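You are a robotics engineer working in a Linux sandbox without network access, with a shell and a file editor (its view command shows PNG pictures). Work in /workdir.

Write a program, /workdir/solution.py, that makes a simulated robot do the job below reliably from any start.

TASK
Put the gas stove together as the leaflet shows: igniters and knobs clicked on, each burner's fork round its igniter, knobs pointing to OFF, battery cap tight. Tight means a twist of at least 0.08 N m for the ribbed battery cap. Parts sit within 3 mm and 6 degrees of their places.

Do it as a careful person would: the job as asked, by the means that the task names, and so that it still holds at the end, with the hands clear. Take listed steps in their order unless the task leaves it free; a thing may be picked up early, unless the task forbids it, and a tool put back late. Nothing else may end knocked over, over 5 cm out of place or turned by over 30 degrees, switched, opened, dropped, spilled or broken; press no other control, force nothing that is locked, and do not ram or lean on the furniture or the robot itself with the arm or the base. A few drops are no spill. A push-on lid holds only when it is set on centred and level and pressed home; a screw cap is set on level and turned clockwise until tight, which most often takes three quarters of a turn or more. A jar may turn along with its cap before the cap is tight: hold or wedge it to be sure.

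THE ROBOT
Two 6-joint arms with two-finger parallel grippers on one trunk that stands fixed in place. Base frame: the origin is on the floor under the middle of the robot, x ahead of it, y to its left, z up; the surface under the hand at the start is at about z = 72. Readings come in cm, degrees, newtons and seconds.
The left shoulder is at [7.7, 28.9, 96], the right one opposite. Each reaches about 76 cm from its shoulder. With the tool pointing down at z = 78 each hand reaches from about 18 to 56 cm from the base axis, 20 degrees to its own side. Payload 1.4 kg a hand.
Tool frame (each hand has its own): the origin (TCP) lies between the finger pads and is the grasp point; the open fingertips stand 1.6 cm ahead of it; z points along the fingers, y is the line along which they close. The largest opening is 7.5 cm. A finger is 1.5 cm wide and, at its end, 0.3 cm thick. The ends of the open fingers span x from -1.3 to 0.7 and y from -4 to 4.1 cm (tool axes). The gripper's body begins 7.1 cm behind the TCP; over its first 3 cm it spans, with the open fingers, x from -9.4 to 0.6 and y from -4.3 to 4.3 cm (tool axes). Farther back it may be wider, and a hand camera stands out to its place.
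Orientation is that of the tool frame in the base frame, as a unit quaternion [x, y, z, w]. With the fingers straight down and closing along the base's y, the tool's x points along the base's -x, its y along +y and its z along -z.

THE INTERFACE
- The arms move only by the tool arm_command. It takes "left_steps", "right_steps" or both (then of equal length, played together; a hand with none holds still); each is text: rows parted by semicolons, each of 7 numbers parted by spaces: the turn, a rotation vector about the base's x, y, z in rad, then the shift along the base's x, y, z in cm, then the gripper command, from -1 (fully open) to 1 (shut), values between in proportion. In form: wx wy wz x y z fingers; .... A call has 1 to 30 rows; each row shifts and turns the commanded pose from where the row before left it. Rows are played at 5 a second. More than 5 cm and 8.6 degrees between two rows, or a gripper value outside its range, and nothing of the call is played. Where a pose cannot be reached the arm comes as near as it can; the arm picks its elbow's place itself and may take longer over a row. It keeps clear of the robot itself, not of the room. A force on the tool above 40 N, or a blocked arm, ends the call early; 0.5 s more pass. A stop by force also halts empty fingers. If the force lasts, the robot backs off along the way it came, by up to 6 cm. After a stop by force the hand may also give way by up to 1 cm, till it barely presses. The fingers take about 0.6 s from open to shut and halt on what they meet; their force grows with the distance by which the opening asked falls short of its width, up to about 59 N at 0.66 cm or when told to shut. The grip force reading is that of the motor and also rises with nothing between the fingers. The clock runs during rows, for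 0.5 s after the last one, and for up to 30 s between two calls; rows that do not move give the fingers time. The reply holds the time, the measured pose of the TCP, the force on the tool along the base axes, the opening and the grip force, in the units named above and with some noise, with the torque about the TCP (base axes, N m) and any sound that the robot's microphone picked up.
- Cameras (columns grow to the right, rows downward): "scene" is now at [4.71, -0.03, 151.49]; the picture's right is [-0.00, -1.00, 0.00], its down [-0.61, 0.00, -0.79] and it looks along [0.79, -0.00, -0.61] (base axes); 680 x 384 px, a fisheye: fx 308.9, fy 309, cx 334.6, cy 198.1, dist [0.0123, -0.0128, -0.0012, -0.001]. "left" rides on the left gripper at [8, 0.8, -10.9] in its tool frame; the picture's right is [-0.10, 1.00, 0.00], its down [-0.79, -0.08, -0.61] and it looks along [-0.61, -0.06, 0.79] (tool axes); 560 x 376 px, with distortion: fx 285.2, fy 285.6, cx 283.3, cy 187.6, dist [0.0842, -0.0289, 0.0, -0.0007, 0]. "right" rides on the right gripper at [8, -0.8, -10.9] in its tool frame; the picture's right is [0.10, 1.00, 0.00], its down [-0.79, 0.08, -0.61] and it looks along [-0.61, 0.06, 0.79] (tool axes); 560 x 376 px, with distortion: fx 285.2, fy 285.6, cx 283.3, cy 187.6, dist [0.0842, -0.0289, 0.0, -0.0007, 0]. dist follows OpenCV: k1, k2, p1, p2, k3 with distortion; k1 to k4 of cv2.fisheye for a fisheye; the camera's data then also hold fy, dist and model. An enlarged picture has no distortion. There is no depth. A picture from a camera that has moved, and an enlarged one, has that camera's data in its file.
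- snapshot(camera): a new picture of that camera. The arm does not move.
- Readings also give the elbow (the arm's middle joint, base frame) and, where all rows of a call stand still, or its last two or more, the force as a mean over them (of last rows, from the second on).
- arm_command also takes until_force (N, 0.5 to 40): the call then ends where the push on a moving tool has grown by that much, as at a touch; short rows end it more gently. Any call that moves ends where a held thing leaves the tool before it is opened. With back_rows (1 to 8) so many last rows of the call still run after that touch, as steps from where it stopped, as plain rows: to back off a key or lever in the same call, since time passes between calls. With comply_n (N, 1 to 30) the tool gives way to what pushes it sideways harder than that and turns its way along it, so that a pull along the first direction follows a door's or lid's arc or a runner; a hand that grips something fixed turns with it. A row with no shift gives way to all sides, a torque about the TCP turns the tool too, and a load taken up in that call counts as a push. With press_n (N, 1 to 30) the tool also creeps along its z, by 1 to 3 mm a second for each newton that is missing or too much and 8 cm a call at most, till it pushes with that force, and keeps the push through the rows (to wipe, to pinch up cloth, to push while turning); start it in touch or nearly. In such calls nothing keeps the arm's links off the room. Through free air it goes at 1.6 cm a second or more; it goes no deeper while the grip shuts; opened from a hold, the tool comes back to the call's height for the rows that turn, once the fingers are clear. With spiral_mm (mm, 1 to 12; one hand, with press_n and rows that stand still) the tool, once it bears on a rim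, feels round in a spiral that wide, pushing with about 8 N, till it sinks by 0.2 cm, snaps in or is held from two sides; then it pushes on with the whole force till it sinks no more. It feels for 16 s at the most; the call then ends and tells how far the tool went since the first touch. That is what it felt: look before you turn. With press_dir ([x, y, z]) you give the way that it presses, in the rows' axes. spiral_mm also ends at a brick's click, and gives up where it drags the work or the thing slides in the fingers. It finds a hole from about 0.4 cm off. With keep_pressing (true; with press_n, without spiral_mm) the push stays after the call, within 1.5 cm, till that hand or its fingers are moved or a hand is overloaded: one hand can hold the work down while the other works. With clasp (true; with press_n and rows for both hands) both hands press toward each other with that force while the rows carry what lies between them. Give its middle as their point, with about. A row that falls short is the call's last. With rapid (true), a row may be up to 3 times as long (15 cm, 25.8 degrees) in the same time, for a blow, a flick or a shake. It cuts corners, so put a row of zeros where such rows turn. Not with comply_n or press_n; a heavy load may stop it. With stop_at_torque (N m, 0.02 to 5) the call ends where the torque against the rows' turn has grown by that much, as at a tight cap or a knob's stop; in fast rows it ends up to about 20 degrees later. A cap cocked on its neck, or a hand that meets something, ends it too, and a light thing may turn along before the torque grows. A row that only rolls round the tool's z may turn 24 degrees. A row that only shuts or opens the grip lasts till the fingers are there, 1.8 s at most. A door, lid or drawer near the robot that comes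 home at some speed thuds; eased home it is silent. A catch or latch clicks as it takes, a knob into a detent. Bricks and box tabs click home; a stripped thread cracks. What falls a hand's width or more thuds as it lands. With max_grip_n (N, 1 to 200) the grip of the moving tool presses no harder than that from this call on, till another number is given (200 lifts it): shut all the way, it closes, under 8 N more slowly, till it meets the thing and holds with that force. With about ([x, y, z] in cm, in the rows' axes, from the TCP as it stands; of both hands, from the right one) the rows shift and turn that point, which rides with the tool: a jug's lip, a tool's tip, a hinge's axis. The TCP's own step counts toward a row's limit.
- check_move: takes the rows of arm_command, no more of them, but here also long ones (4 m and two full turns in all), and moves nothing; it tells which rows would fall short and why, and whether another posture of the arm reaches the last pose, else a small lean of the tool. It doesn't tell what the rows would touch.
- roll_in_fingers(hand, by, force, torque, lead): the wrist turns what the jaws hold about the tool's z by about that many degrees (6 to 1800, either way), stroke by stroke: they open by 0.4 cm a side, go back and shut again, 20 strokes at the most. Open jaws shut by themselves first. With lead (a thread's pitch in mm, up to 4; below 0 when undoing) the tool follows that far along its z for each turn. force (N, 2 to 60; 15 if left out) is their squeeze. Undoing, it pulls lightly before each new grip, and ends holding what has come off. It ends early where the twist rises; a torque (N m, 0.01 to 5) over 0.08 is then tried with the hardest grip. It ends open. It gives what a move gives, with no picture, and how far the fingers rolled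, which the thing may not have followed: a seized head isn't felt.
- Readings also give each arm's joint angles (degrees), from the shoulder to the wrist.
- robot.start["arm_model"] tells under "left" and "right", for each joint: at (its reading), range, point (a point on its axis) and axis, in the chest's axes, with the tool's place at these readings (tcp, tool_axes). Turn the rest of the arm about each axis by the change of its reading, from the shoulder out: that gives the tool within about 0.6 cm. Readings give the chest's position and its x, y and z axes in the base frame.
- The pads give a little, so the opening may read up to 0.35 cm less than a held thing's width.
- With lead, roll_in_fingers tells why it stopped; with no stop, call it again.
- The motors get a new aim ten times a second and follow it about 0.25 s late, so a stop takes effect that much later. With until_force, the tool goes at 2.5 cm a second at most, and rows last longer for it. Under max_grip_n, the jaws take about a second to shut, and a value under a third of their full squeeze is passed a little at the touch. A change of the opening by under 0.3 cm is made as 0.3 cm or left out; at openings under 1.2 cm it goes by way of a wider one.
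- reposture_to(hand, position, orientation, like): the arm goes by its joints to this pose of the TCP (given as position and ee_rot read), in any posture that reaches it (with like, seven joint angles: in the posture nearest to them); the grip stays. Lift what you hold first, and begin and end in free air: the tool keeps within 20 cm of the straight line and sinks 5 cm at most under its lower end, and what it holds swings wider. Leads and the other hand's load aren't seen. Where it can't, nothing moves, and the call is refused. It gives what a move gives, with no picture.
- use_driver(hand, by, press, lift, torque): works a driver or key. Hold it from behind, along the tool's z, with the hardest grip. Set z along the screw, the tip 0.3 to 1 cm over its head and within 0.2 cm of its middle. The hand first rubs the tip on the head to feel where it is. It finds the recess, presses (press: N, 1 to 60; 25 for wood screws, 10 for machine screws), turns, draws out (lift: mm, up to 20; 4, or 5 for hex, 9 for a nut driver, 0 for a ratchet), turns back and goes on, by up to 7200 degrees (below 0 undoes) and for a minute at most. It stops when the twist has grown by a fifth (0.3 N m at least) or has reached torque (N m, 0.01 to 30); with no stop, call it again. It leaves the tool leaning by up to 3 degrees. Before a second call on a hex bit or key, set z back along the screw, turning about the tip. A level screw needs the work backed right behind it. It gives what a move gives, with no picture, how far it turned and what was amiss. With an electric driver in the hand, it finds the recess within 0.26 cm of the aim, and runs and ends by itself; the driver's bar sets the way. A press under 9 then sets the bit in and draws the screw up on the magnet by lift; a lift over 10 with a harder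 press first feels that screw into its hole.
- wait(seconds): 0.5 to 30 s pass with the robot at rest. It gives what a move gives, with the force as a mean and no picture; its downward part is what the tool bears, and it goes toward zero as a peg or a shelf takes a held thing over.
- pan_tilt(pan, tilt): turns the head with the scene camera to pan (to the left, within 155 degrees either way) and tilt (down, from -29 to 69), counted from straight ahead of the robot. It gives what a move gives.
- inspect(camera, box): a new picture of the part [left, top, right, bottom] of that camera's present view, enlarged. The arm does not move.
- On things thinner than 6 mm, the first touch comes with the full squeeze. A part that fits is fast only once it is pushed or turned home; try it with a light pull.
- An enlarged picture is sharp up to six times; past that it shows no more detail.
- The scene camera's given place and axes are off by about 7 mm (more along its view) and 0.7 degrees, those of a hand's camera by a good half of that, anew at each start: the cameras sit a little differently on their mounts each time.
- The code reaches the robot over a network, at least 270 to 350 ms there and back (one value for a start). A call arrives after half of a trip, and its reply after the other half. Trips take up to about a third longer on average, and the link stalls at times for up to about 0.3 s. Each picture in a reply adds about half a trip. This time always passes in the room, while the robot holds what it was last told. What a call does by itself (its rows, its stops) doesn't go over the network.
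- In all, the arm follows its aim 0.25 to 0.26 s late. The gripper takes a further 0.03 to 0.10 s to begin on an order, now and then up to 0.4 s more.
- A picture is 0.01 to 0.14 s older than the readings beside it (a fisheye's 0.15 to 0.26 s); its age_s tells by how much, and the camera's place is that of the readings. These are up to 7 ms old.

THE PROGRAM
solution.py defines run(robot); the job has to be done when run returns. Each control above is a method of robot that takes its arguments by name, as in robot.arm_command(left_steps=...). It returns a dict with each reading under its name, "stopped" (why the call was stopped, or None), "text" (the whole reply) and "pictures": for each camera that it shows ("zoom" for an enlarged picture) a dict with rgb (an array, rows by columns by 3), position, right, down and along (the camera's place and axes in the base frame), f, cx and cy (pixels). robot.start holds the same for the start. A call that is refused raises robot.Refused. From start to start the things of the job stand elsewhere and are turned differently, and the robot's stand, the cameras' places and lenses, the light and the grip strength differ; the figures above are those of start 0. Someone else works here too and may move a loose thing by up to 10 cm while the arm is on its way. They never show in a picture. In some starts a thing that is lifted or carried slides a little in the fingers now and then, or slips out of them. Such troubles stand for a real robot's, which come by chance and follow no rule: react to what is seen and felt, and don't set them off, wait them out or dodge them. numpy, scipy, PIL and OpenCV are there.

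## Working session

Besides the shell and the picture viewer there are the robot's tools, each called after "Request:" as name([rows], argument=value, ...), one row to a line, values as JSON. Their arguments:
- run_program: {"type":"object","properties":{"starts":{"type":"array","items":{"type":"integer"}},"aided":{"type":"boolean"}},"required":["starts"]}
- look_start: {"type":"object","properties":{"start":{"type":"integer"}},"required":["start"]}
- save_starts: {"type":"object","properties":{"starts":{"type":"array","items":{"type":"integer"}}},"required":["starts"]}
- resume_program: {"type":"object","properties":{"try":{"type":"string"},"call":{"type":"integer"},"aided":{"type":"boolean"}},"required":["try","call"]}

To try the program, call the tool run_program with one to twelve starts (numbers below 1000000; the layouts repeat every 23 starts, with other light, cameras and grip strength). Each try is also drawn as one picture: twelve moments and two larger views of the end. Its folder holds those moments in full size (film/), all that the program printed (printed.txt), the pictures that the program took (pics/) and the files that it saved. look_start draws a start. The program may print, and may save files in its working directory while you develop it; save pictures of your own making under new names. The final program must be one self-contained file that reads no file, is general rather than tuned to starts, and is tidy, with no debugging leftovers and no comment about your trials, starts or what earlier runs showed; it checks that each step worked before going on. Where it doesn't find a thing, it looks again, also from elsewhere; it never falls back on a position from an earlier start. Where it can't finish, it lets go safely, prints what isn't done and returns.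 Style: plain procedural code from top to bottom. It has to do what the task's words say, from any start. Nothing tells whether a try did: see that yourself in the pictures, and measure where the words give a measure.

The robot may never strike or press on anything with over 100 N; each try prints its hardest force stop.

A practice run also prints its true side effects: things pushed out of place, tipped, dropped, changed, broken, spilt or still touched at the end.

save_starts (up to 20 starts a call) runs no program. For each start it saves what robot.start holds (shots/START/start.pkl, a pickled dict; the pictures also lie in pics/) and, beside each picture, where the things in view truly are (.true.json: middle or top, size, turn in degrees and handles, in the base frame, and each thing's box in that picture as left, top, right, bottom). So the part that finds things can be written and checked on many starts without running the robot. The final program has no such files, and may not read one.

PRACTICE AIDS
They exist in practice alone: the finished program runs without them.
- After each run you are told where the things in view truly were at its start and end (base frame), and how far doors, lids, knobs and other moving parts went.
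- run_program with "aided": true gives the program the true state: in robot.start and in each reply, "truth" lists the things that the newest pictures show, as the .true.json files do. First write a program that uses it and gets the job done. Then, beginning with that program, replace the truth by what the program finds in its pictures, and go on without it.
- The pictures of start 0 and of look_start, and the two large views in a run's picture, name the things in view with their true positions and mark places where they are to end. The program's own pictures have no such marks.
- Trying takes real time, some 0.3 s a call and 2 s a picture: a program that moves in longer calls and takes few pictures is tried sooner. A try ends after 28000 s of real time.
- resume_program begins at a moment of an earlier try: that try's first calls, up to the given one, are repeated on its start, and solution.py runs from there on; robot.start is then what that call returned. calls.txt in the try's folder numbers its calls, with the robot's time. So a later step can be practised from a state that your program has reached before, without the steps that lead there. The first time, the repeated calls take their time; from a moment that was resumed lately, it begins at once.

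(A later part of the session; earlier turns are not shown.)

```bash
cd /workdir; ls; ls src dev; wc -l src/*; cat dev/build.py dev/ed.py dev/harness.py
```

```text
dev
pics
runs
shots
solution.py
src
start0
dev:
ba.py
build.py
calls.py
crop.py
e1.py
e2.py
e3.py
e4.py
e5.py
e6.py
e7.py
e8.py
ed.py
explib.py
fingfit.py
harness.py
kin.py
kin0.py
lib.py
makers.py
mk.sh
mont.py
r1.py
r2.py
r3.py
r4.py
show.py
stove_ba.py
t1.py
t10.py
t11.py
t12.py
t13.py
t14.py
t15.py
t16.py
t17.py
t18.py
t2.py
t3.py
t4.py
t5.py
t6.py
t7.py
t7b.py
t8.py
t9.py
vis0.py

src:
a_base.py
b_shape.py
c_parts.py
d_vision.py
e_find.py
f_arm.py
g_see.py
h_plan.py
i_handle.py
z_run.py
   72 src/a_base.py
   88 src/b_shape.py
  148 src/c_parts.py
  137 src/d_vision.py
  134 src/e_find.py
  227 src/f_arm.py
  114 src/g_see.py
   82 src/h_plan.py
  142 src/i_handle.py
   44 src/z_run.py
 1188 total
"""build.py [--final] [--from RUN CALL] [--level N] [--tail file] [NAME=value ...]"""
import sys,glob,base64,os,re
a=sys.argv[1:];os.chdir('/workdir')
parts=[open(f).read().rstrip('\n')+'\n\n\n' for f in sorted(glob.glob('src/[a-z]_*.py'))]
text=''.join(parts).rstrip('\n')+'\n'
if '--final' in a:
    text=''.join(l for l in text.splitlines(True) if not l.rstrip().endswith('# dev'))
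else:
    res=None
    if '--from' in a:
        i=a.index('--from');d=glob.glob('runs/%03d_*'%int(a[i+1])+(a[i+3] if len(a)>i+3 and a[i+3].startswith('start') else ''))[0];res=base64.b64encode(open(d+'/state%04d.pkl'%int(a[i+2]),'rb').read())
    lv=int(a[a.index('--level')+1]) if '--level' in a else 1
    text+='\n\nLEVEL=%d\nRESUME=%r\nUNTIL=99\n'%(lv,res)+''.join(x+'\n' for x in a if re.match(r'^[A-Z_]+=',x))+open('dev/harness.py').read()
    if '--tail' in a: text+='\n'+open('dev/'+a[a.index('--tail')+1]).read()
compile(text,'solution.py','exec');open('solution.py','w').write(text);print('built',len(text.splitlines()),'lines')
def sub(name,old,new,count=1):
    import glob
    f=glob.glob('/workdir/src/%s_*.py'%name)[0] if len(name)==1 else name;s=open(f).read()
    assert old in s,('NOT FOUND',name,old[:60]);open(f,'w').write(s.replace(old,new,count))
def between(name,a,b,new):
    import glob
    f=glob.glob('/workdir/src/%s_*.py'%name)[0] if len(name)==1 else name;s=open(f).read()
    i=s.index(a);j=s.index(b,i+1) if b else len(s);open(f,'w').write(s[:i]+new+s[j:])
import pickle, base64, time, sys
DEV = dict(n=0, log=[], level=LEVEL, t0=time.time(), shots=0)
def note(*items, level=1):
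    text = ' '.join(np.array2string(np.round(a, 2), separator=',', max_line_width=999, suppress_small=True).replace(' ', '') if isinstance(a, np.ndarray)
                    else '%.2f' % a if isinstance(a, (float, np.floating)) else str(a) for a in items)
    with open('notes.txt', 'a') as f: f.write('%d|%d %s\n' % (level, DEV['n'], text))
    if level <= DEV['level']: print(DEV['n'], text)
def keep(tag, picture, items):
    DEV['shots'] += 1
    with open('k%04d_%d.pkl' % (DEV['n'], DEV['shots']), 'wb') as f:
        pickle.dump(dict({k: v for k, v in picture.items() if k not in ('rgb', 'edges', 'colours', 'hidden')}, tag=tag, items=items, n=picture.get('n', DEV['n']),
                         hidden=cv2.imencode('.png', picture['hidden'])[1], image=cv2.imencode('.png', picture['raw'])[1]), f)
class Proxy:
    def __init__(self, robot): self.robot, self.start = robot, robot.start
    Refused = property(lambda self: self.robot.Refused)
    def __getattr__(self, name):
        def call(**k):
            r = getattr(self.robot, name)(**k); DEV['n'] += 1; DEV['last'] = r
            with open('calls.pkl', 'ab') as f: pickle.dump((DEV['n'], name, k, {a: b for a, b in r.items() if a != 'pictures'}), f)
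            for line in r['text'].split('\n'):
                if any(w in line.lower() for w in ('sound', 'click', 'thud', 'crack', 'hear')): note('HEARD', line[:150])
            return r
        return call
def checkpoint(job, label):
    state = dict(job, robot=None, arms={n: dict(a, robot=None) for n, a in job['arms'].items()}, n=DEV['n'])
    with open('state%04d.pkl' % DEV['n'], 'wb') as f: pickle.dump(state, f)
    note('== ', label, 't', round(time.time() - DEV['t0']), level=0)
def restore(robot):
    job = pickle.loads(base64.b64decode(RESUME)); job['robot'] = robot; DEV['n'] = job.pop('n')
    for a in job['arms'].values(): a['robot'] = robot
    return job
def report(arm, goal, tag, shot=False):
    T = tool_pose(arm) @ arm['held']['in_hand']; x = twist_of(T @ inverse(goal), goal[:3, 3]); R = turn(UP * -heading(arm, goal[:3, 3]))
    note('  ', tag, 'off', R @ x[3:], 'turn', R @ x[:3], 'F', arm['force'].round(), 'w', arm['width'], level=1)
    if shot and globals().get('SHOTS'):
        picture = hand_picture(arm, corners_of(arm['held']['kind'], T), 30); keep(tag, picture, [('stove', goal @ inverse(DEV['seat'])), (arm['held']['kind'], tool_pose(arm) @ arm['held']['in_hand'])])
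```

```bash
cd /workdir; cat src/a_base.py src/b_shape.py src/c_parts.py
```

```text
"""Assemble the gas stove in the order of its leaflet. Lengths are in cm and angles in degrees."""
import cv2
import numpy as np
from scipy.spatial.transform import Rotation

UP = np.array([0., 0., 1.])
TABLE = 72.
SIDE = {'left': 1, 'right': -1}


class Setback(Exception):
    """A step did not go as it should."""


# ---------------------------------------------------------------- frames

def turn(vector):
    return Rotation.from_rotvec(np.radians(vector)).as_matrix()


def turn_of(R):
    return np.degrees(Rotation.from_matrix(R).as_rotvec())


def frame(position=(0, 0, 0), R=np.eye(3)):
    T = np.eye(4)
    T[:3, :3], T[:3, 3] = R, position
    return T


def upright(position, yaw=0.):
    return frame(position, turn(UP * yaw))


def inverse(T):
    return frame(-T[:3, :3].T @ T[:3, 3], T[:3, :3].T)


def apply(T, points):
    return np.asarray(points, float) @ T[:3, :3].T + T[:3, 3]


def twist(x, pivot=np.zeros(3)):
    """The motion that turns by x[:3] about the pivot and shifts by x[3:]."""
    R = turn(x[:3])
    return frame(pivot - R @ pivot + x[3:], R)


def twist_of(T, pivot=np.zeros(3)):
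    return np.r_[turn_of(T[:3, :3]), apply(T, pivot) - pivot]


def yaw_of(T):
    return np.degrees(np.arctan2(T[1, 0], T[0, 0]))


def lean_of(T):
    return np.degrees(np.arccos(np.clip(T[2, 2], -1, 1)))


def wrap(angle, period=360):
    return (angle + period / 2) % period - period / 2


def length(vector):
    return np.linalg.norm(vector, axis=-1)


def spread(*deviations):
    return np.diag(np.square(np.array(deviations, float)))


# ---------------------------------------------------------------- shapes

GRAIN = .02


def raster(polygon):
    """A polygon as a bitmap, slightly shrunk so that its own edges never hide behind it."""
    polygon = np.array(polygon, float)
    corner = polygon.min(0) - .2
    cells = np.round((polygon - corner) / GRAIN).astype(np.int32)
    bitmap = np.zeros(cells.max(0)[::-1] + 10, np.uint8)
    cv2.fillPoly(bitmap, [cells], 1)
    return corner, cv2.erode(bitmap, np.ones((5, 5))) > 0


def make_shape(colour, radius, height, profile=None, plates=(), rings=(), walls=(), lines=(), period=0, axes=((0, 0),)):
    """profile: (r, z) polygon turned about each of the axes; plates: ((a, z) polygon, half thickness, yaw, offset).
    rings (x, y, r, z, side), walls (x, y, r, z0, z1) and lines (start, end, side) are the edges that pictures show.
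    A side of 1 or -1 keeps an edge only where it faces toward or away from the eye. Of a black shape
    only the outline shows, and its painted lines, whose side is None."""
    step = np.clip(radius / 14, .12, .5)
    points, tangents, sides = [], [], []
    for x, y, r, z, side in rings:
        a = np.linspace(0, 2 * np.pi, max(20, int(2 * np.pi * r / step)), endpoint=False)
        points.append(np.c_[x + r * np.cos(a), y + r * np.sin(a), z + 0 * a])
        tangents.append(np.c_[-np.sin(a), np.cos(a), 0 * a])
        sides += [side] * len(a)
    for start, end, side in lines:
        along = np.subtract(end, start)
        count = max(2, int(length(along) / step))
        points.append(start + np.outer((np.arange(count) + .5) / count, along))
        tangents.append(np.tile(along / length(along), (count, 1)))
        sides += [side] * count
    return dict(colour=colour, radius=radius, height=height, period=period, walls=walls, axes=axes,
                points=np.vstack(points), tangents=np.vstack(tangents),
                sides=np.array([side or 0 for side in sides]), painted=np.array([side is None for side in sides]),
                profile=profile and raster(profile),
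                plates=[(raster(polygon), half, turn(UP * yaw), offset) for polygon, half, yaw, offset in plates])


def lookup(bitmap, a, z):
    corner, cells = bitmap
    return cells[np.clip(((z - corner[1]) / GRAIN + .5).astype(int), 0, cells.shape[0] - 1),
                 np.clip(((a - corner[0]) / GRAIN + .5).astype(int), 0, cells.shape[1] - 1)]


def inside(shape, points):
    hit = (points[..., 2] > 0) & (points[..., 2] < shape['height']) & (length(points[..., :2]) < shape['radius'] + 2)
    near = points[hit]
    solid = np.zeros(len(near), bool)
    for axis in shape['axes'] if shape['profile'] else ():
        solid |= lookup(shape['profile'], length(near[:, :2] - axis), near[:, 2])
    for bitmap, half, R, offset in shape['plates']:
        local = near @ R
        solid |= (np.abs(local[:, 1] - offset) < half - .04) & lookup(bitmap, local[:, 0], local[:, 2])
    hit[hit] = solid
    return hit


def blocked(shape, points, eye, sense=1):
    """Whether the shape lies between the points and the eye (sense 1) or behind the points (sense -1)."""
    rays = eye - points
    rays *= sense / length(rays)[:, None]
    steps = np.r_[np.arange(.12, 2, .1), np.arange(2, 17, .25)]
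    return inside(shape, points[:, None] + steps[:, None] * rays[:, None]).any(1)


def edges(shape, eye):
    """Points and tangents of the edges that an eye sees, in the shape's frame."""
    away = (eye - shape['points'])[:, :2]
    facing = np.sum(np.cross(shape['tangents'], UP)[:, :2] * away, 1) / length(away)
    keep = (shape['sides'] == 0) | (shape['sides'] * facing > .15)
    points, tangents = [shape['points'][keep]], [shape['tangents'][keep]]
    for x, y, r, z0, z1 in shape['walls']:
        away = eye[:2] - (x, y)
        z = np.linspace(z0, z1, max(2, int((z1 - z0) / .12)) + 2)[1:-1]
        for sense in (1, -1):
            a = np.arctan2(away[1], away[0]) + sense * np.arccos(min(1, r / length(away)))
            points.append(np.c_[x + r * np.cos(a) + 0 * z, y + r * np.sin(a) + 0 * z, z])
            tangents.append(np.tile(UP, (len(z), 1)))
    points, tangents = np.vstack(points), np.vstack(tangents)
    seen = ~blocked(shape, points, eye)
    if shape['colour'] == 'black':
        painted = np.r_[shape['painted'][keep], np.zeros(len(points) - keep.sum(), bool)]
        seen &= painted | ~blocked(shape, points, eye, -1)
    return points[seen], tangents[seen]


def centred(*items):
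    return [(0, 0, *item) for item in items]


def box(a0, a1, z0, z1):
    return [(a0, z0), (a1, z0), (a1, z1), (a0, z1)]


def path(corners, side=0):
    return [(start, end, side) for start, end in zip(corners, corners[1:])]


def plate_edges(outline, half, yaw):
    lines = [line for y in (half, -half) for line in path([(a, y, z) for a, z in outline])]
    lines += [((a, -half, z), (a, half, z), 0) for a, z in outline[1:-1]]
    return [(turn(UP * yaw) @ start, turn(UP * yaw) @ end, side) for start, end, side in lines]


# The stove's frame: x to its right, y to its back, the origin on the table under its middle.
TOP, BURNER_X, BURNER_Y, PANEL_Y, FOOT = 6.2, 10., 3.72, -8.088, 5.55
IGNITER_Y = {-1: BURNER_Y - 3.76, 1: BURNER_Y - 3.165}


def stove_shape():
    rings = [(0, PANEL_Y, 1.035, TOP, 1), (0, PANEL_Y, 1.035, TOP + .74, -1)]
    walls = [(0, PANEL_Y, 1.035, TOP + .1, TOP + .64)]
    for side in (-1, 1):
        x, y = side * BURNER_X, BURNER_Y
        rings += [(x, y, 5.966, TOP, 0), (x, y, 5.966, 3.2, -1), (x, y, 1.613, 5.155, 0), (x, y, .955, 5.005, 0),
                  (x, IGNITER_Y[side], .807, 4.765, 0), (x, IGNITER_Y[side], .34, 4.665, 0),
                  (x, PANEL_Y, 1.455, TOP + .71, -1)]
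        walls.append((x, PANEL_Y, .3, TOP + .9, TOP + 1.6))
        for foot in [(x + a, y + b, .778) for a in (-FOOT, FOOT) for b in (-FOOT, FOOT)]:
            rings += [(*foot, TOP, 1), (*foot, TOP + .455, -1)]
            walls.append((*foot, TOP + .05, TOP + .4))
    rim = path([(20.39, -12, 6.1), (20.39, 12, 6.1)], -1) + path([(19, 13, 6.1), (-19, 13, 6.1)], -1)
    rim += path([(-20.39, 12, 6.1), (-20.39, -12, 6.1)], -1)
    well = [(0, 0), (9.2, 0), (9.2, TOP), (5.97, TOP), (5.97, 3.2), (1.61, 3.2), (1.61, 5.15), (1.1, 5.15), (1.1, 3), (0, 3)]
    return make_shape('light', 23, TOP, well, [(box(-20.4, 20.4, 0, TOP), 5, 0, -8)], rings, walls, rim, 360,
                      ((-BURNER_X, BURNER_Y), (BURNER_X, BURNER_Y)))


def head_shape(r):
    fork = [line for side in (1, -1) for line in path(
        [(side * .62, .1 - r, 2.3), (side * .62, -1.37 - r, 2.3), (side * 1.08, -1.37 - r, 2.3), (side * 1.08, .3 - r, 2.3)])]
    profile = [(.95, 0), (1.5, 0), (1.5, 1.3), (r, 1.3), (r, 2.3), (r - .75, 2.3), (r - .75, 2.6), (r - .95, 2.8),
               (r - 1.15, 2.8), (r - 1.15, 2.3), (.95, 2.3)]
    return make_shape('light', r, 2.8, profile, [(box(r - .3, r + 1.37, 1.3, 2.3), .23, -90, y) for y in (.85, -.85)],
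                      centred((r, 2.3, 0), (r - 1.16, 2.8, 0), (.94, 2.3, 0)), lines=fork, period=360)


def flame_ring_shape(r):
    return make_shape('brass', r, 1.3, box(r - .635, r, 0, 1.3), walls=centred((r, 0, 1.3)),
                      rings=centred((r - .02, 1.3, 0), (r - .635, 1.2, 1), (r, 0, 1), (r - .635, 0, -1)))


def cap_shape(r):
    return make_shape('black', r, 1.5, [(0, 0), (r - .9, 0), (r - .9, .5), (r, .5), (r, 1.25), (0, 1.5)],
                      rings=centred((r, 1.25, 0), (r, .5, 0)), walls=centred((r, .5, 1.25)))


def knob_shape():
    fin = [(-1.59, .92), (-1.59, 2.6), (1.59, 2.6), (1.59, .92)]
    pointer = path([(.17, -1.5, 2.61), (.17, -.14, 2.61), (-.17, -.14, 2.61), (-.17, -1.5, 2.61)], None)
    pointer += [((x, -1.62, 1.2), (x, -1.62, 2.45), None) for x in (.17, -.17)]
    return make_shape('black', 1.785, 2.6, box(0, 1.785, 0, .92), [(box(-1.59, 1.59, .5, 2.6), .45, 90, 0)],
                      centred((1.785, 0, 0), (1.785, .92, 0)), centred((1.785, 0, .92)),
                      plate_edges(fin, .45, 90) + pointer, 360)


def support_shape():
    prong = [(8.24, 2.38), (8.24, 4.9), (2.22, 4.9), (2.22, 4.07), (7.21, 4.07), (7.21, 2.38)]
    yaws = (45, 135, 225, 315)
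    plates = [(outline, half, yaw, 0) for yaw in yaws for outline, half in ((prong, .284), (box(7.52, 8.18, 0, 2), .33))]
    return make_shape('black', 8.27, 4.9, box(7.37, 8.274, 1.75, 2.38), plates,
                      centred(*[(r, z, 0) for r in (7.37, 8.274) for z in (1.75, 2.38)]),
                      [(x, y, .39, .3, 1.75) for x in (-FOOT, FOOT) for y in (-FOOT, FOOT)],
                      [line for yaw in yaws for line in plate_edges(prong, .284, yaw)], 90)


def fingers_shape(opening):
    outline = [(-4.32, .167, -2.54), (-.84, 0, 1.48), (.47, 0, 1.56), (.47, .29, 1.56), (.47, .77, -1.1), (.47, 1.59, -3.04)]
    return make_shape('light', 1, 0, lines=[line for side in (1, -1) for line in
                                            path([(x, side * (opening / 2 + y), z) for x, y, z in outline])])


RACK_CORNERS = [(-12, -2), (12, -2), (12, 2), (-12, 2), (-12, -2)]
SHAPES = {
    'stove': stove_shape(),
    'rack': make_shape('brass', 11, 2, plates=[(box(-12, 12, 0, 2), 2, 0, 0)], period=180,
                       lines=path([(*c, 1.97) for c in RACK_CORNERS]) + path([(*c, 0) for c in RACK_CORNERS], 1)),
    'igniter': make_shape('light', .5, 4.8, [(0, 0), (.3, 0), (.3, 1.03), (.5, 1.03), (.5, 3.9), (.3, 4.3), (.1, 4.3),
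                                             (.1, 4.8), (0, 4.8)],
                          rings=centred((.17, .03, 1), (.518, 1.03, 1), (.3, 4.345, 0), (.1, 4.83, -1)),
                          walls=centred((.3, .25, 1.03), (.518, 1.03, 3.9), (.1, 4.4, 4.8))),
    'mixer tube': make_shape('brass', .9, 4, box(.66, .9, 0, 4), walls=centred((.9, .1, 3.9)),
                             rings=centred((.88, 3.97, -1), (.66, 4, 0), (.9, .1, 1))),
    'battery': make_shape('brass', .7, 5, box(0, .7, 0, 4.85), walls=centred((.7, 0, 4.85)),
                          rings=centred((.7, 4.85, 0), (.7, 3.2, 1), (.7, 0, 1))),
    'drip ring': make_shape('light', 6.8, 1.8, [(4.56, 0), (4.9, 0), (6.8, 1.5), (6.8, 1.8), (5.67, 1.4), (4.56, .3)],
                            rings=centred((6.79, 1.8, 0), (5.67, 1.4, -1), (4.56, .3, 0))),
    'large burner head': head_shape(2.893), 'small burner head': head_shape(2.293),
    'large flame ring': flame_ring_shape(2.835), 'small flame ring': flame_ring_shape(2.235),
    'large burner cap': cap_shape(2.925), 'small burner cap': cap_shape(2.325),
    'bezel': make_shape('light', 2.3, .8, box(1.535, 2.28, 0, .8), rings=centred((2.24, .8, 0), (1.535, .8, 0))),
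    'knob': knob_shape(),
    'battery cap': make_shape('black', 1.45, 2.6, [(0, 0), (1.45, 0), (1.45, 2.35), (1.27, 2.6), (0, 2.6)],
                              rings=centred((1.45, 0, 0), (1.45, 2.35, 0), (1.27, 2.6, 0)), walls=centred((1.45, 0, 2.35))),
    'pan support': support_shape(),
}
ON_TABLE = ['rack', 'battery cap', *2 * ['drip ring', 'bezel', 'knob', 'pan support'],
            *[size + part for size in ('large ', 'small ') for part in ('burner head', 'flame ring', 'burner cap')]]
IN_RACK = [('mixer tube', -10, .6), ('igniter', -5, 1), ('battery', 0, .6), ('igniter', 5, 1), ('mixer tube', 10, .6)]
# Convex pieces of a finger: x, z, and how far its inner and outer faces lie from the jaw's plane.
FINGER_PIECES = [[(-.86, 1.5, 0, .32), (.48, 1.58, 0, .32), (.48, -1.1, 0, .8), (-4.4, -2.5, .1, 1.9), (.48, -3, 0, 1.65)],
                 [(-4.4, -2.5, .1, 1.9), (.48, -3, 0, 1.65), (-9.9, -4, 0, 2.9), (-9.9, -8, 0, 2.9), (.6, -8, 0, 2.6)],
                 [(x, z, -4, .6) for x in (-9.4, .6) for z in (-6.3, -9)]]


def handling(width, tip, mouth, hover, weight=.3, grip=25, push=0, aim=.07):
    """How a part is handled. tip: the fingertips' height over its bottom; mouth: how high over its seat it begins to
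    engage; hover: how high it must be to clear what it goes over; push: the force for a click; aim: the miss allowed."""
    return dict(width=width, tip=tip, mouth=mouth, hover=hover, weight=weight, grip=grip, push=push, aim=aim)


HANDLING = {
    'igniter': handling(1., 1.9, .97, 3., .05, 45, 16, .05),
    'mixer tube': handling(1.8, 2.3, 1.95, 3.6, .15),
    'drip ring': handling(2.2, 0, 1.6, 4.8, .6, 10, aim=.12),
    'large burner head': handling(5.79, 0, 2.05, 3.6, .8), 'small burner head': handling(4.59, 0, 2.05, 3.6, .5),
    'large flame ring': handling(5.67, 0, .5, 2.4, .7), 'small flame ring': handling(4.47, 0, .5, 2.4, .5),
    'large burner cap': handling(5.85, 0, .5, 2., .7, aim=.1), 'small burner cap': handling(4.65, 0, .5, 2., .5, aim=.1),
    'bezel': handling(4.56, 0, .75, 2.7, .1),
    'battery': handling(1.4, 3.4, 3.8, 5.3, .25),
    'knob': handling(.9, 1.05, 1., 2.5, .15, 45, 16),
    'battery cap': handling(2.9, 1., .7, 2.6, .1, 45),
    'pan support': handling(.57, 3.8, .45, 3., 2.5, 55, aim=.1),
}


def seat_of(kind, side):
    """Where a part belongs in the stove's frame, on its left (side -1) or right (side 1)."""
    x = side * BURNER_X
    places = {'igniter': (x, IGNITER_Y[side], 3.8), 'tube': (x, BURNER_Y, 3.2), 'drip ring': (x, BURNER_Y, 4.6),
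              'head': (x, BURNER_Y, 5.16), 'flame ring': (x, BURNER_Y, 7.46), 'burner cap': (x, BURNER_Y, 8.26),
              'bezel': (x, PANEL_Y, TOP), 'knob': (x, PANEL_Y, 7.), 'battery': (0, PANEL_Y, 3.1),
              'battery cap': (0, PANEL_Y, TOP), 'support': (x, BURNER_Y, TOP)}
    return next(frame(place) for name, place in places.items() if kind.endswith(name))
```

```bash
cd /workdir; cat src/d_vision.py src/e_find.py
```

```text
# ---------------------------------------------------------------- pictures

def read_picture(data):
    R = Rotation.from_matrix(np.column_stack([data['right'], data['down'], data['along']])).as_matrix()
    rgb = np.asarray(data['rgb'], np.float32)
    return dict(pose=frame(data['position'], R), focus=np.array([data['f'], data.get('fy', data['f'])]),
                middle=np.array([data['cx'], data['cy']]), dist=data.get('dist'), model=data.get('model'),
                rgb=cv2.GaussianBlur(rgb, (0, 0), .8), size=np.array(rgb.shape[1::-1]),
                raw=np.asarray(data['rgb'], np.uint8),  # dev
                hidden=np.zeros(rgb.shape[:2], np.uint8))


def lens(picture, points):
    """Pixels of points given in the camera's frame."""
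    xy = points[..., :2] / np.maximum(points[..., 2:], 1e-2)
    r2, k = np.sum(xy * xy, -1, keepdims=True), picture['dist']
    if picture['model'] == 'fisheye':
        r = np.sqrt(r2) + 1e-9
        t2 = np.arctan(r) ** 2
        xy = xy * np.sqrt(t2) * (1 + t2 * (k[0] + t2 * (k[1] + t2 * (k[2] + t2 * k[3])))) / r
    elif picture['model'] == 'radial':
        r2, p = np.minimum(r2, 2.2), np.array([k[3], k[2]])
        xy = xy * (1 + r2 * (k[0] + r2 * (k[1] + r2 * k[4])) + 2 * np.clip(xy @ p, -.01, .01)[..., None]) + r2 * p
    return xy * picture['focus'] + picture['middle']


def project(picture, points):
    return lens(picture, apply(inverse(picture['pose']), points))


def in_view(picture, pixels):
    cell = np.clip(pixels + .5, 0, picture['size'] - 1).astype(int)
    within = ((pixels > 3) & (pixels < picture['size'] - 4)).all(-1)
    return within & (picture['hidden'][cell[..., 1], cell[..., 0]] == 0)


def normals(picture, points, tangents):
    pixels = project(picture, points)
    along = project(picture, points + .01 * tangents) - pixels
    return pixels, along[:, ::-1] * (-1, 1) / (length(along)[:, None] + 1e-12)


def edge_maps(picture, blur):
    """How strongly each pixel lies on an edge, for eight directions of the edge's normal."""
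    if 'edges' not in picture:
        gx, gy = (cv2.Sobel(picture['rgb'], cv2.CV_32F, *order) / 8 for order in ((1, 0), (0, 1)))
        xx, xy, yy = (gx * gx).sum(2), (gx * gy).sum(2), (gy * gy).sum(2)
        strength, angle = np.sqrt(xx + yy), np.arctan2(2 * xy, xx - yy) / 2
        strength = strength / (strength + 10)
        picture['edges'] = [np.where(picture['hidden'], .06, strength * np.cos(angle - k * np.pi / 8) ** 8)
                            .astype(np.float32) for k in range(8)]
    grow = np.ones((2 * int(blur / 2 + .5) + 1,) * 2)
    return np.array([cv2.GaussianBlur(cv2.dilate(layer, grow), (0, 0), blur * .7) for layer in picture['edges']])


def find_edges(picture, pixels, across, reach):
    """Along each normal, the offset of the best edge within reach, and whether there is one."""
    offsets = np.arange(-reach - 1, reach + 1.01, .5)
    line = (pixels[:, None] + offsets[:, None] * across[:, None]).astype(np.float32)
    colours = cv2.remap(picture['rgb'], line[..., 0], line[..., 1], cv2.INTER_CUBIC, borderMode=cv2.BORDER_REPLICATE)
    slope = length(colours[:, 2:] - colours[:, :-2])
    before, here, after = slope[:, :-2], slope[:, 1:-1], slope[:, 2:]
    offsets = offsets[2:-2]
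    merit = np.where((here > before) & (here >= after), here * np.exp(-.5 * (offsets / (.6 * reach)) ** 2), 0)
    best = np.arange(len(pixels)), merit.argmax(1)
    fine = .25 * (before - after)[best] / np.minimum((before - 2 * here + after)[best], -1e-6)
    return offsets[best[1]] + np.clip(fine, -.5, .5), (merit[best] > 2.5) & in_view(picture, pixels)


def visible_edges(picture, shape, T, others):
    eye = picture['pose'][:3, 3]
    points, tangents = edges(shape, apply(inverse(T), eye))
    points, tangents = apply(T, points), tangents @ T[:3, :3].T
    seen = apply(inverse(picture['pose']), points)[:, 2] > 3
    for other, place in others:
        seen &= ~blocked(other, apply(inverse(place), points), apply(inverse(place), eye))
    return points[seen], tangents[seen]


def search_pose(picture, points, tangents, doubt, pivot):
    """The motion, drawn from the doubt and narrowed in rounds, that best lays the points on the picture's edges."""
    random = np.random.default_rng(0)
    pixels, across = normals(picture, points, tangents)
    keep = np.flatnonzero((np.abs(pixels - picture['size'] / 2) < picture['size'] * .6).all(1))
    if len(keep) < 12:
        return np.zeros(6)
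    keep = random.permutation(keep)[:220]
    layer = np.round(np.arctan2(across[keep, 1], across[keep, 0]) / (np.pi / 8)).astype(int) % 8
    root, weight, view = np.linalg.cholesky(doubt).T, np.linalg.inv(doubt), inverse(picture['pose'])
    tries, blur, scale = random.normal(size=(2000, 6)) @ root * 1.2, None, .4
    tries[0] = 0
    while True:
        moved = (points[keep] - pivot) @ turn(tries[:, :3]).transpose(0, 2, 1) + (pivot + tries[:, None, 3:])
        where = lens(picture, apply(view, moved))
        blur = np.clip(np.median(length(where - pixels[keep])) / 5, 2.5, 12) if blur is None else blur * .6
        cell = np.clip(where + .5, 0, picture['size'] - 1).astype(int)
        score = edge_maps(picture, blur)[layer, cell[..., 1], cell[..., 0]]
        score = np.where((np.abs(cell - where) < 1).all(-1), score, .06).mean(1)
        best = tries[np.argsort(.002 * np.sum(tries @ weight * tries, 1) - score)[:20]]
        if blur < 1.6:
            return best[0]
        tries = np.vstack([best, np.repeat(best, 45, 0) + random.normal(size=(900, 6)) @ root * scale])
        scale *= .5


def fit_pose(picture, shape, T, doubt, others=(), pivot=None, search=True):
    """Fit a shape's pose to the picture, from T with the given covariance of twists about the pivot.
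    Gives the pose, the share of its edges that the picture confirms, and the doubt that is left."""
    pivot = apply(T, UP * shape['height'] / 2) if pivot is None else pivot
    x, start = np.zeros(6), T
    if search:
        x = search_pose(picture, *visible_edges(picture, shape, T, others), doubt, pivot)
    zoom = np.clip(picture['focus'][0] / 600, 1, 1.6)
    # Blur and shading shift an outline slightly, so its size tells the distance only roughly.
    depth = np.r_[0, 0, 0, pivot - picture['pose'][:3, 3]] * .025 / max(shape['radius'], shape['height'] / 2)
    for reach in np.array([5, 3.5, 2.5, 2.5]) * zoom:
        T = twist(x, pivot) @ start
        if reach > 3 * zoom:
            points, tangents = visible_edges(picture, shape, T, others)
            points, tangents = apply(start @ inverse(T), points), tangents @ T[:3, :3] @ start[:3, :3].T
        if len(points) < 12:
            return start, 0., doubt
        pixels, across = normals(picture, apply(twist(x, pivot), points), tangents @ turn(x[:3]).T)
        offsets, found = find_edges(picture, pixels, across, reach)
        goal = pixels + offsets[:, None] * across
        for _ in range(3):
            misses = [np.sum((project(picture, apply(twist(x + dx, pivot), points)) - goal) * across, 1)[found]
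                      for dx in np.vstack([np.zeros(6), 1e-3 * np.eye(6)])]
            slopes = (np.array(misses[1:]) - misses[0]) / 1e-3
            trust = 1 / (1 + (misses[0] / (.25 * reach)) ** 2) / zoom ** 2
            information = slopes * trust @ slopes.T
            evidence = information @ x - slopes @ (trust * misses[0])
            x = np.linalg.solve(information + np.linalg.inv(doubt + np.outer(depth, depth)), evidence)
    share = np.sum(np.abs(misses[0]) < .8 * zoom) / max(in_view(picture, pixels).sum(), 25)
    x = doubt @ np.linalg.solve(doubt + np.outer(depth, depth), x)
    information = np.linalg.solve(np.eye(6) + information @ np.outer(depth, depth), information)
    return twist(x, pivot) @ start, share, np.linalg.inv(information + np.linalg.inv(doubt))
# ---------------------------------------------------------------- finding things

def colours(picture):
    """Masks of the table, and of light, black and brass things, judged against the table's own colour."""
    if 'colours' not in picture:
        rgb = picture['rgb'] + 2
        green = (rgb[..., 1] > 1.1 * rgb[..., 0]) & (rgb[..., 1] > 1.05 * rgb[..., 2])
        red, light, blue = np.log(rgb / np.median(rgb[green] if green.any() else rgb[0], 0)).transpose(2, 0, 1)
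        black, tinted = light < -.8, red - light > .11
        brass = tinted & (blue - red < -.55)
        picture['colours'] = dict(table=~black & ~tinted, black=black & ~brass, brass=brass, light=tinted & ~black & ~brass)
    return picture['colours']


def share_of(picture, colour, points):
    """The share of the points that show a colour; a point out of sight counts as a third."""
    pixels = project(picture, points)
    cell = np.clip(pixels + .5, 0, picture['size'] - 1).astype(int)
    return np.where(in_view(picture, pixels), colours(picture)[colour][cell[..., 1], cell[..., 0]], .33).mean(-1)


def samples(shape):
    """Points that show a shape's colour from above, and points in the air around it."""
    if 'body' not in shape:
        reach = shape['radius'] + 1.4
        points = np.random.default_rng(0).uniform((-reach, -reach, 0), (reach, reach, shape['height']), (60000, 3))
        solid = inside(shape, points)
        upper = ~inside(shape, points + UP * .2) & (points[:, 2] > .4 * shape['height'])
        shape['body'] = points[solid & (upper | (shape['colour'] == 'black'))][:70]
        beside = [inside(shape, points + .7 * np.array([np.cos(a), np.sin(a), 0])) for a in np.arange(8) * np.pi / 4]
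        shape['air'] = points[~solid & np.any(beside, 0)][:200]
    return shape['body'], shape['air']


def likeness(picture, kind, places, yaw):
    """From -1 to 1, how well the colours at these nearby places match a thing of this kind."""
    shape, R = SHAPES[kind], turn(UP * yaw)
    body, air = samples(shape)
    eye = (picture['pose'][:3, 3] - places.mean(0)) @ R
    air = air[~blocked(shape, air, eye) & ~blocked(shape, air, eye, -1)]
    return (share_of(picture, shape['colour'], places[:, None] + body @ R.T)
            + share_of(picture, 'table', places[:, None] + air @ R.T) - 1)


def table_grid(middle, reach, step):
    x, y = np.meshgrid(np.arange(-reach, reach, step), np.arange(-reach, reach, step))
    return np.c_[middle[0] + x.ravel(), middle[1] + y.ravel(), np.full(x.size, TABLE)]


def hide(picture, points, margin):
    """Leave out the part of a picture that lies within these points' outline."""
    points = apply(inverse(picture['pose']), points)
    if (points[:, 2] > 1).sum() > 2:
        hull = cv2.convexHull(np.clip(lens(picture, points[points[:, 2] > 1]), -9000, 9000).astype(np.int32))
        cv2.fillPoly(picture['hidden'], [hull], 1)
        cv2.polylines(picture['hidden'], [hull], True, 1, 2 * margin)
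        picture.pop('edges', None)


def pointer_contrast(picture, T):
    """How much brighter a knob's fin is on the side where its pointer should be."""
    line = np.array([(0, y, 2.6) for y in (-1.3, -.9, -.5, .5, .9, 1.3)])
    cell = np.clip(project(picture, apply(T, line)) + .5, 0, picture['size'] - 1).astype(int)
    brightness = picture['rgb'][cell[:, 1], cell[:, 0], 1]
    return np.log((brightness[:3].mean() + 5) / (brightness[3:].mean() + 5))


def refine(picture, kind, place, yaw):
    """The merit and the pose of a thing that stands on the table near a place."""
    results = []
    for extra in range(0, 360, 180 if kind == 'knob' else 360):
        T, share, _ = fit_pose(picture, SHAPES[kind], upright(place, yaw + extra), spread(.2, .2, 15, .4, .4, .1))
        merit = share + likeness(picture, kind, T[None, :3, 3], yaw_of(T))[0]
        results.append((merit + (np.clip(pointer_contrast(picture, T) - 1.2, -1, .1) if kind == 'knob' else 0), T))
    return max(results, key=lambda result: result[0])


def sightings(picture, kind, grid, count):
    """Likely poses of things of a kind on the table, each with its merit."""
    shape, found = SHAPES[kind], []
    step = {'rack': 6, 'pan support': 15}.get(kind, 30)
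    for yaw in np.arange(0, 180 if kind == 'knob' else shape['period'] or 1, step):
        body, air = (points @ turn(UP * yaw).T for points in samples(shape))
        places = grid[share_of(picture, shape['colour'], grid[:, None] + body[:3]) > .3]
        places = places[share_of(picture, shape['colour'], places[:, None] + body[:12]) > .5]
        places = places[share_of(picture, 'table', places[:, None] + air[:16]) > .2]
        cells = np.round(places[:, :2] / (.14 * (picture['pose'][2, 3] - TABLE))) @ (1, 1000)
        for cell in np.unique(cells):
            near = places[cells == cell]
            found += [(merit, place, yaw) for merit, place in zip(likeness(picture, kind, near, yaw), near) if merit > .4]
    chosen = []
    for merit, place, yaw in sorted(found, key=lambda item: -item[0]):
        if len(chosen) < count and all(length(place - other[:3, 3]) > shape['radius'] + 1.5 for _, other in chosen):
            chosen.append(refine(picture, kind, place, yaw))
    return chosen


def find_things(pictures, wanted, grid):
    """Poses of the wanted kinds (a list, with repeats) among the grid's places. Big things are found first
    and then left out of the pictures, so that no piece of them passes for a small thing."""
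    things, wanted = [], list(wanted)
    for least, most in ((4, 99), (2, 4), (0, 2)):
        kinds = {kind for kind in wanted if least < SHAPES[kind]['radius'] <= most}
        found = []
        for picture in pictures:
            places = grid[in_view(picture, project(picture, grid))]
            found += [(merit, kind, T) for kind in kinds
                      for merit, T in sightings(picture, kind, places, wanted.count(kind) + 1 + (most < 5))]
        for merit, kind, T in sorted(found, key=lambda item: -item[0]):
            free = all(length(T[:3, 3] - thing['pose'][:3, 3]) > 2.5 for thing in things)
            note('sighting', kind, merit, T[:3, 3], yaw_of(T), free and kind in wanted, level=2)  # dev
            if merit > 1.1 and kind in wanted and free:
                wanted.remove(kind)
                things.append(dict(kind=kind, pose=T))
                for picture in pictures:
                    hide(picture, apply(T, SHAPES[kind]['points']), 1)
    return things


def find_stove(picture):
    """The stove's rough pose: a light top with two dark wells, and free table in front and at the sides."""
    top = [(x, y, TOP) for x in (-18.5, 0, 18.5) for y in (-11.5, -4, 3.7, 11.5)] + [(x, -4, TOP) for x in (-10, 10)]
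    floor = [(x + a, BURNER_Y + b, 3.2) for x in (-10, 10) for a, b in ((-3, 1), (3, 1), (-2, 3.5), (2, 3.5))]
    around = [(x, y, TOP) for x in (-22.5, 22.5) for y in (-8, 0, 10)] + [(x, -14.5, 0) for x in (-18, -14, 14, 18)]
    grid, best = table_grid((50, 0), 80, 1.), (-1, None)
    grid = grid[share_of(picture, 'light', grid[:, None] + np.array(top)[5:7]) > .4]
    for yaw in range(-150, -29, 5):
        merit = sum(share_of(picture, colour, grid[:, None] + np.array(points) @ turn(UP * yaw).T)
                    for colour, points in (('light', top), ('black', floor), ('table', around))) / 3
        if len(grid) and merit.max() > best[0]:
            best = merit.max(), upright(grid[merit > merit.max() - .01].mean(0), yaw)
    return best
```

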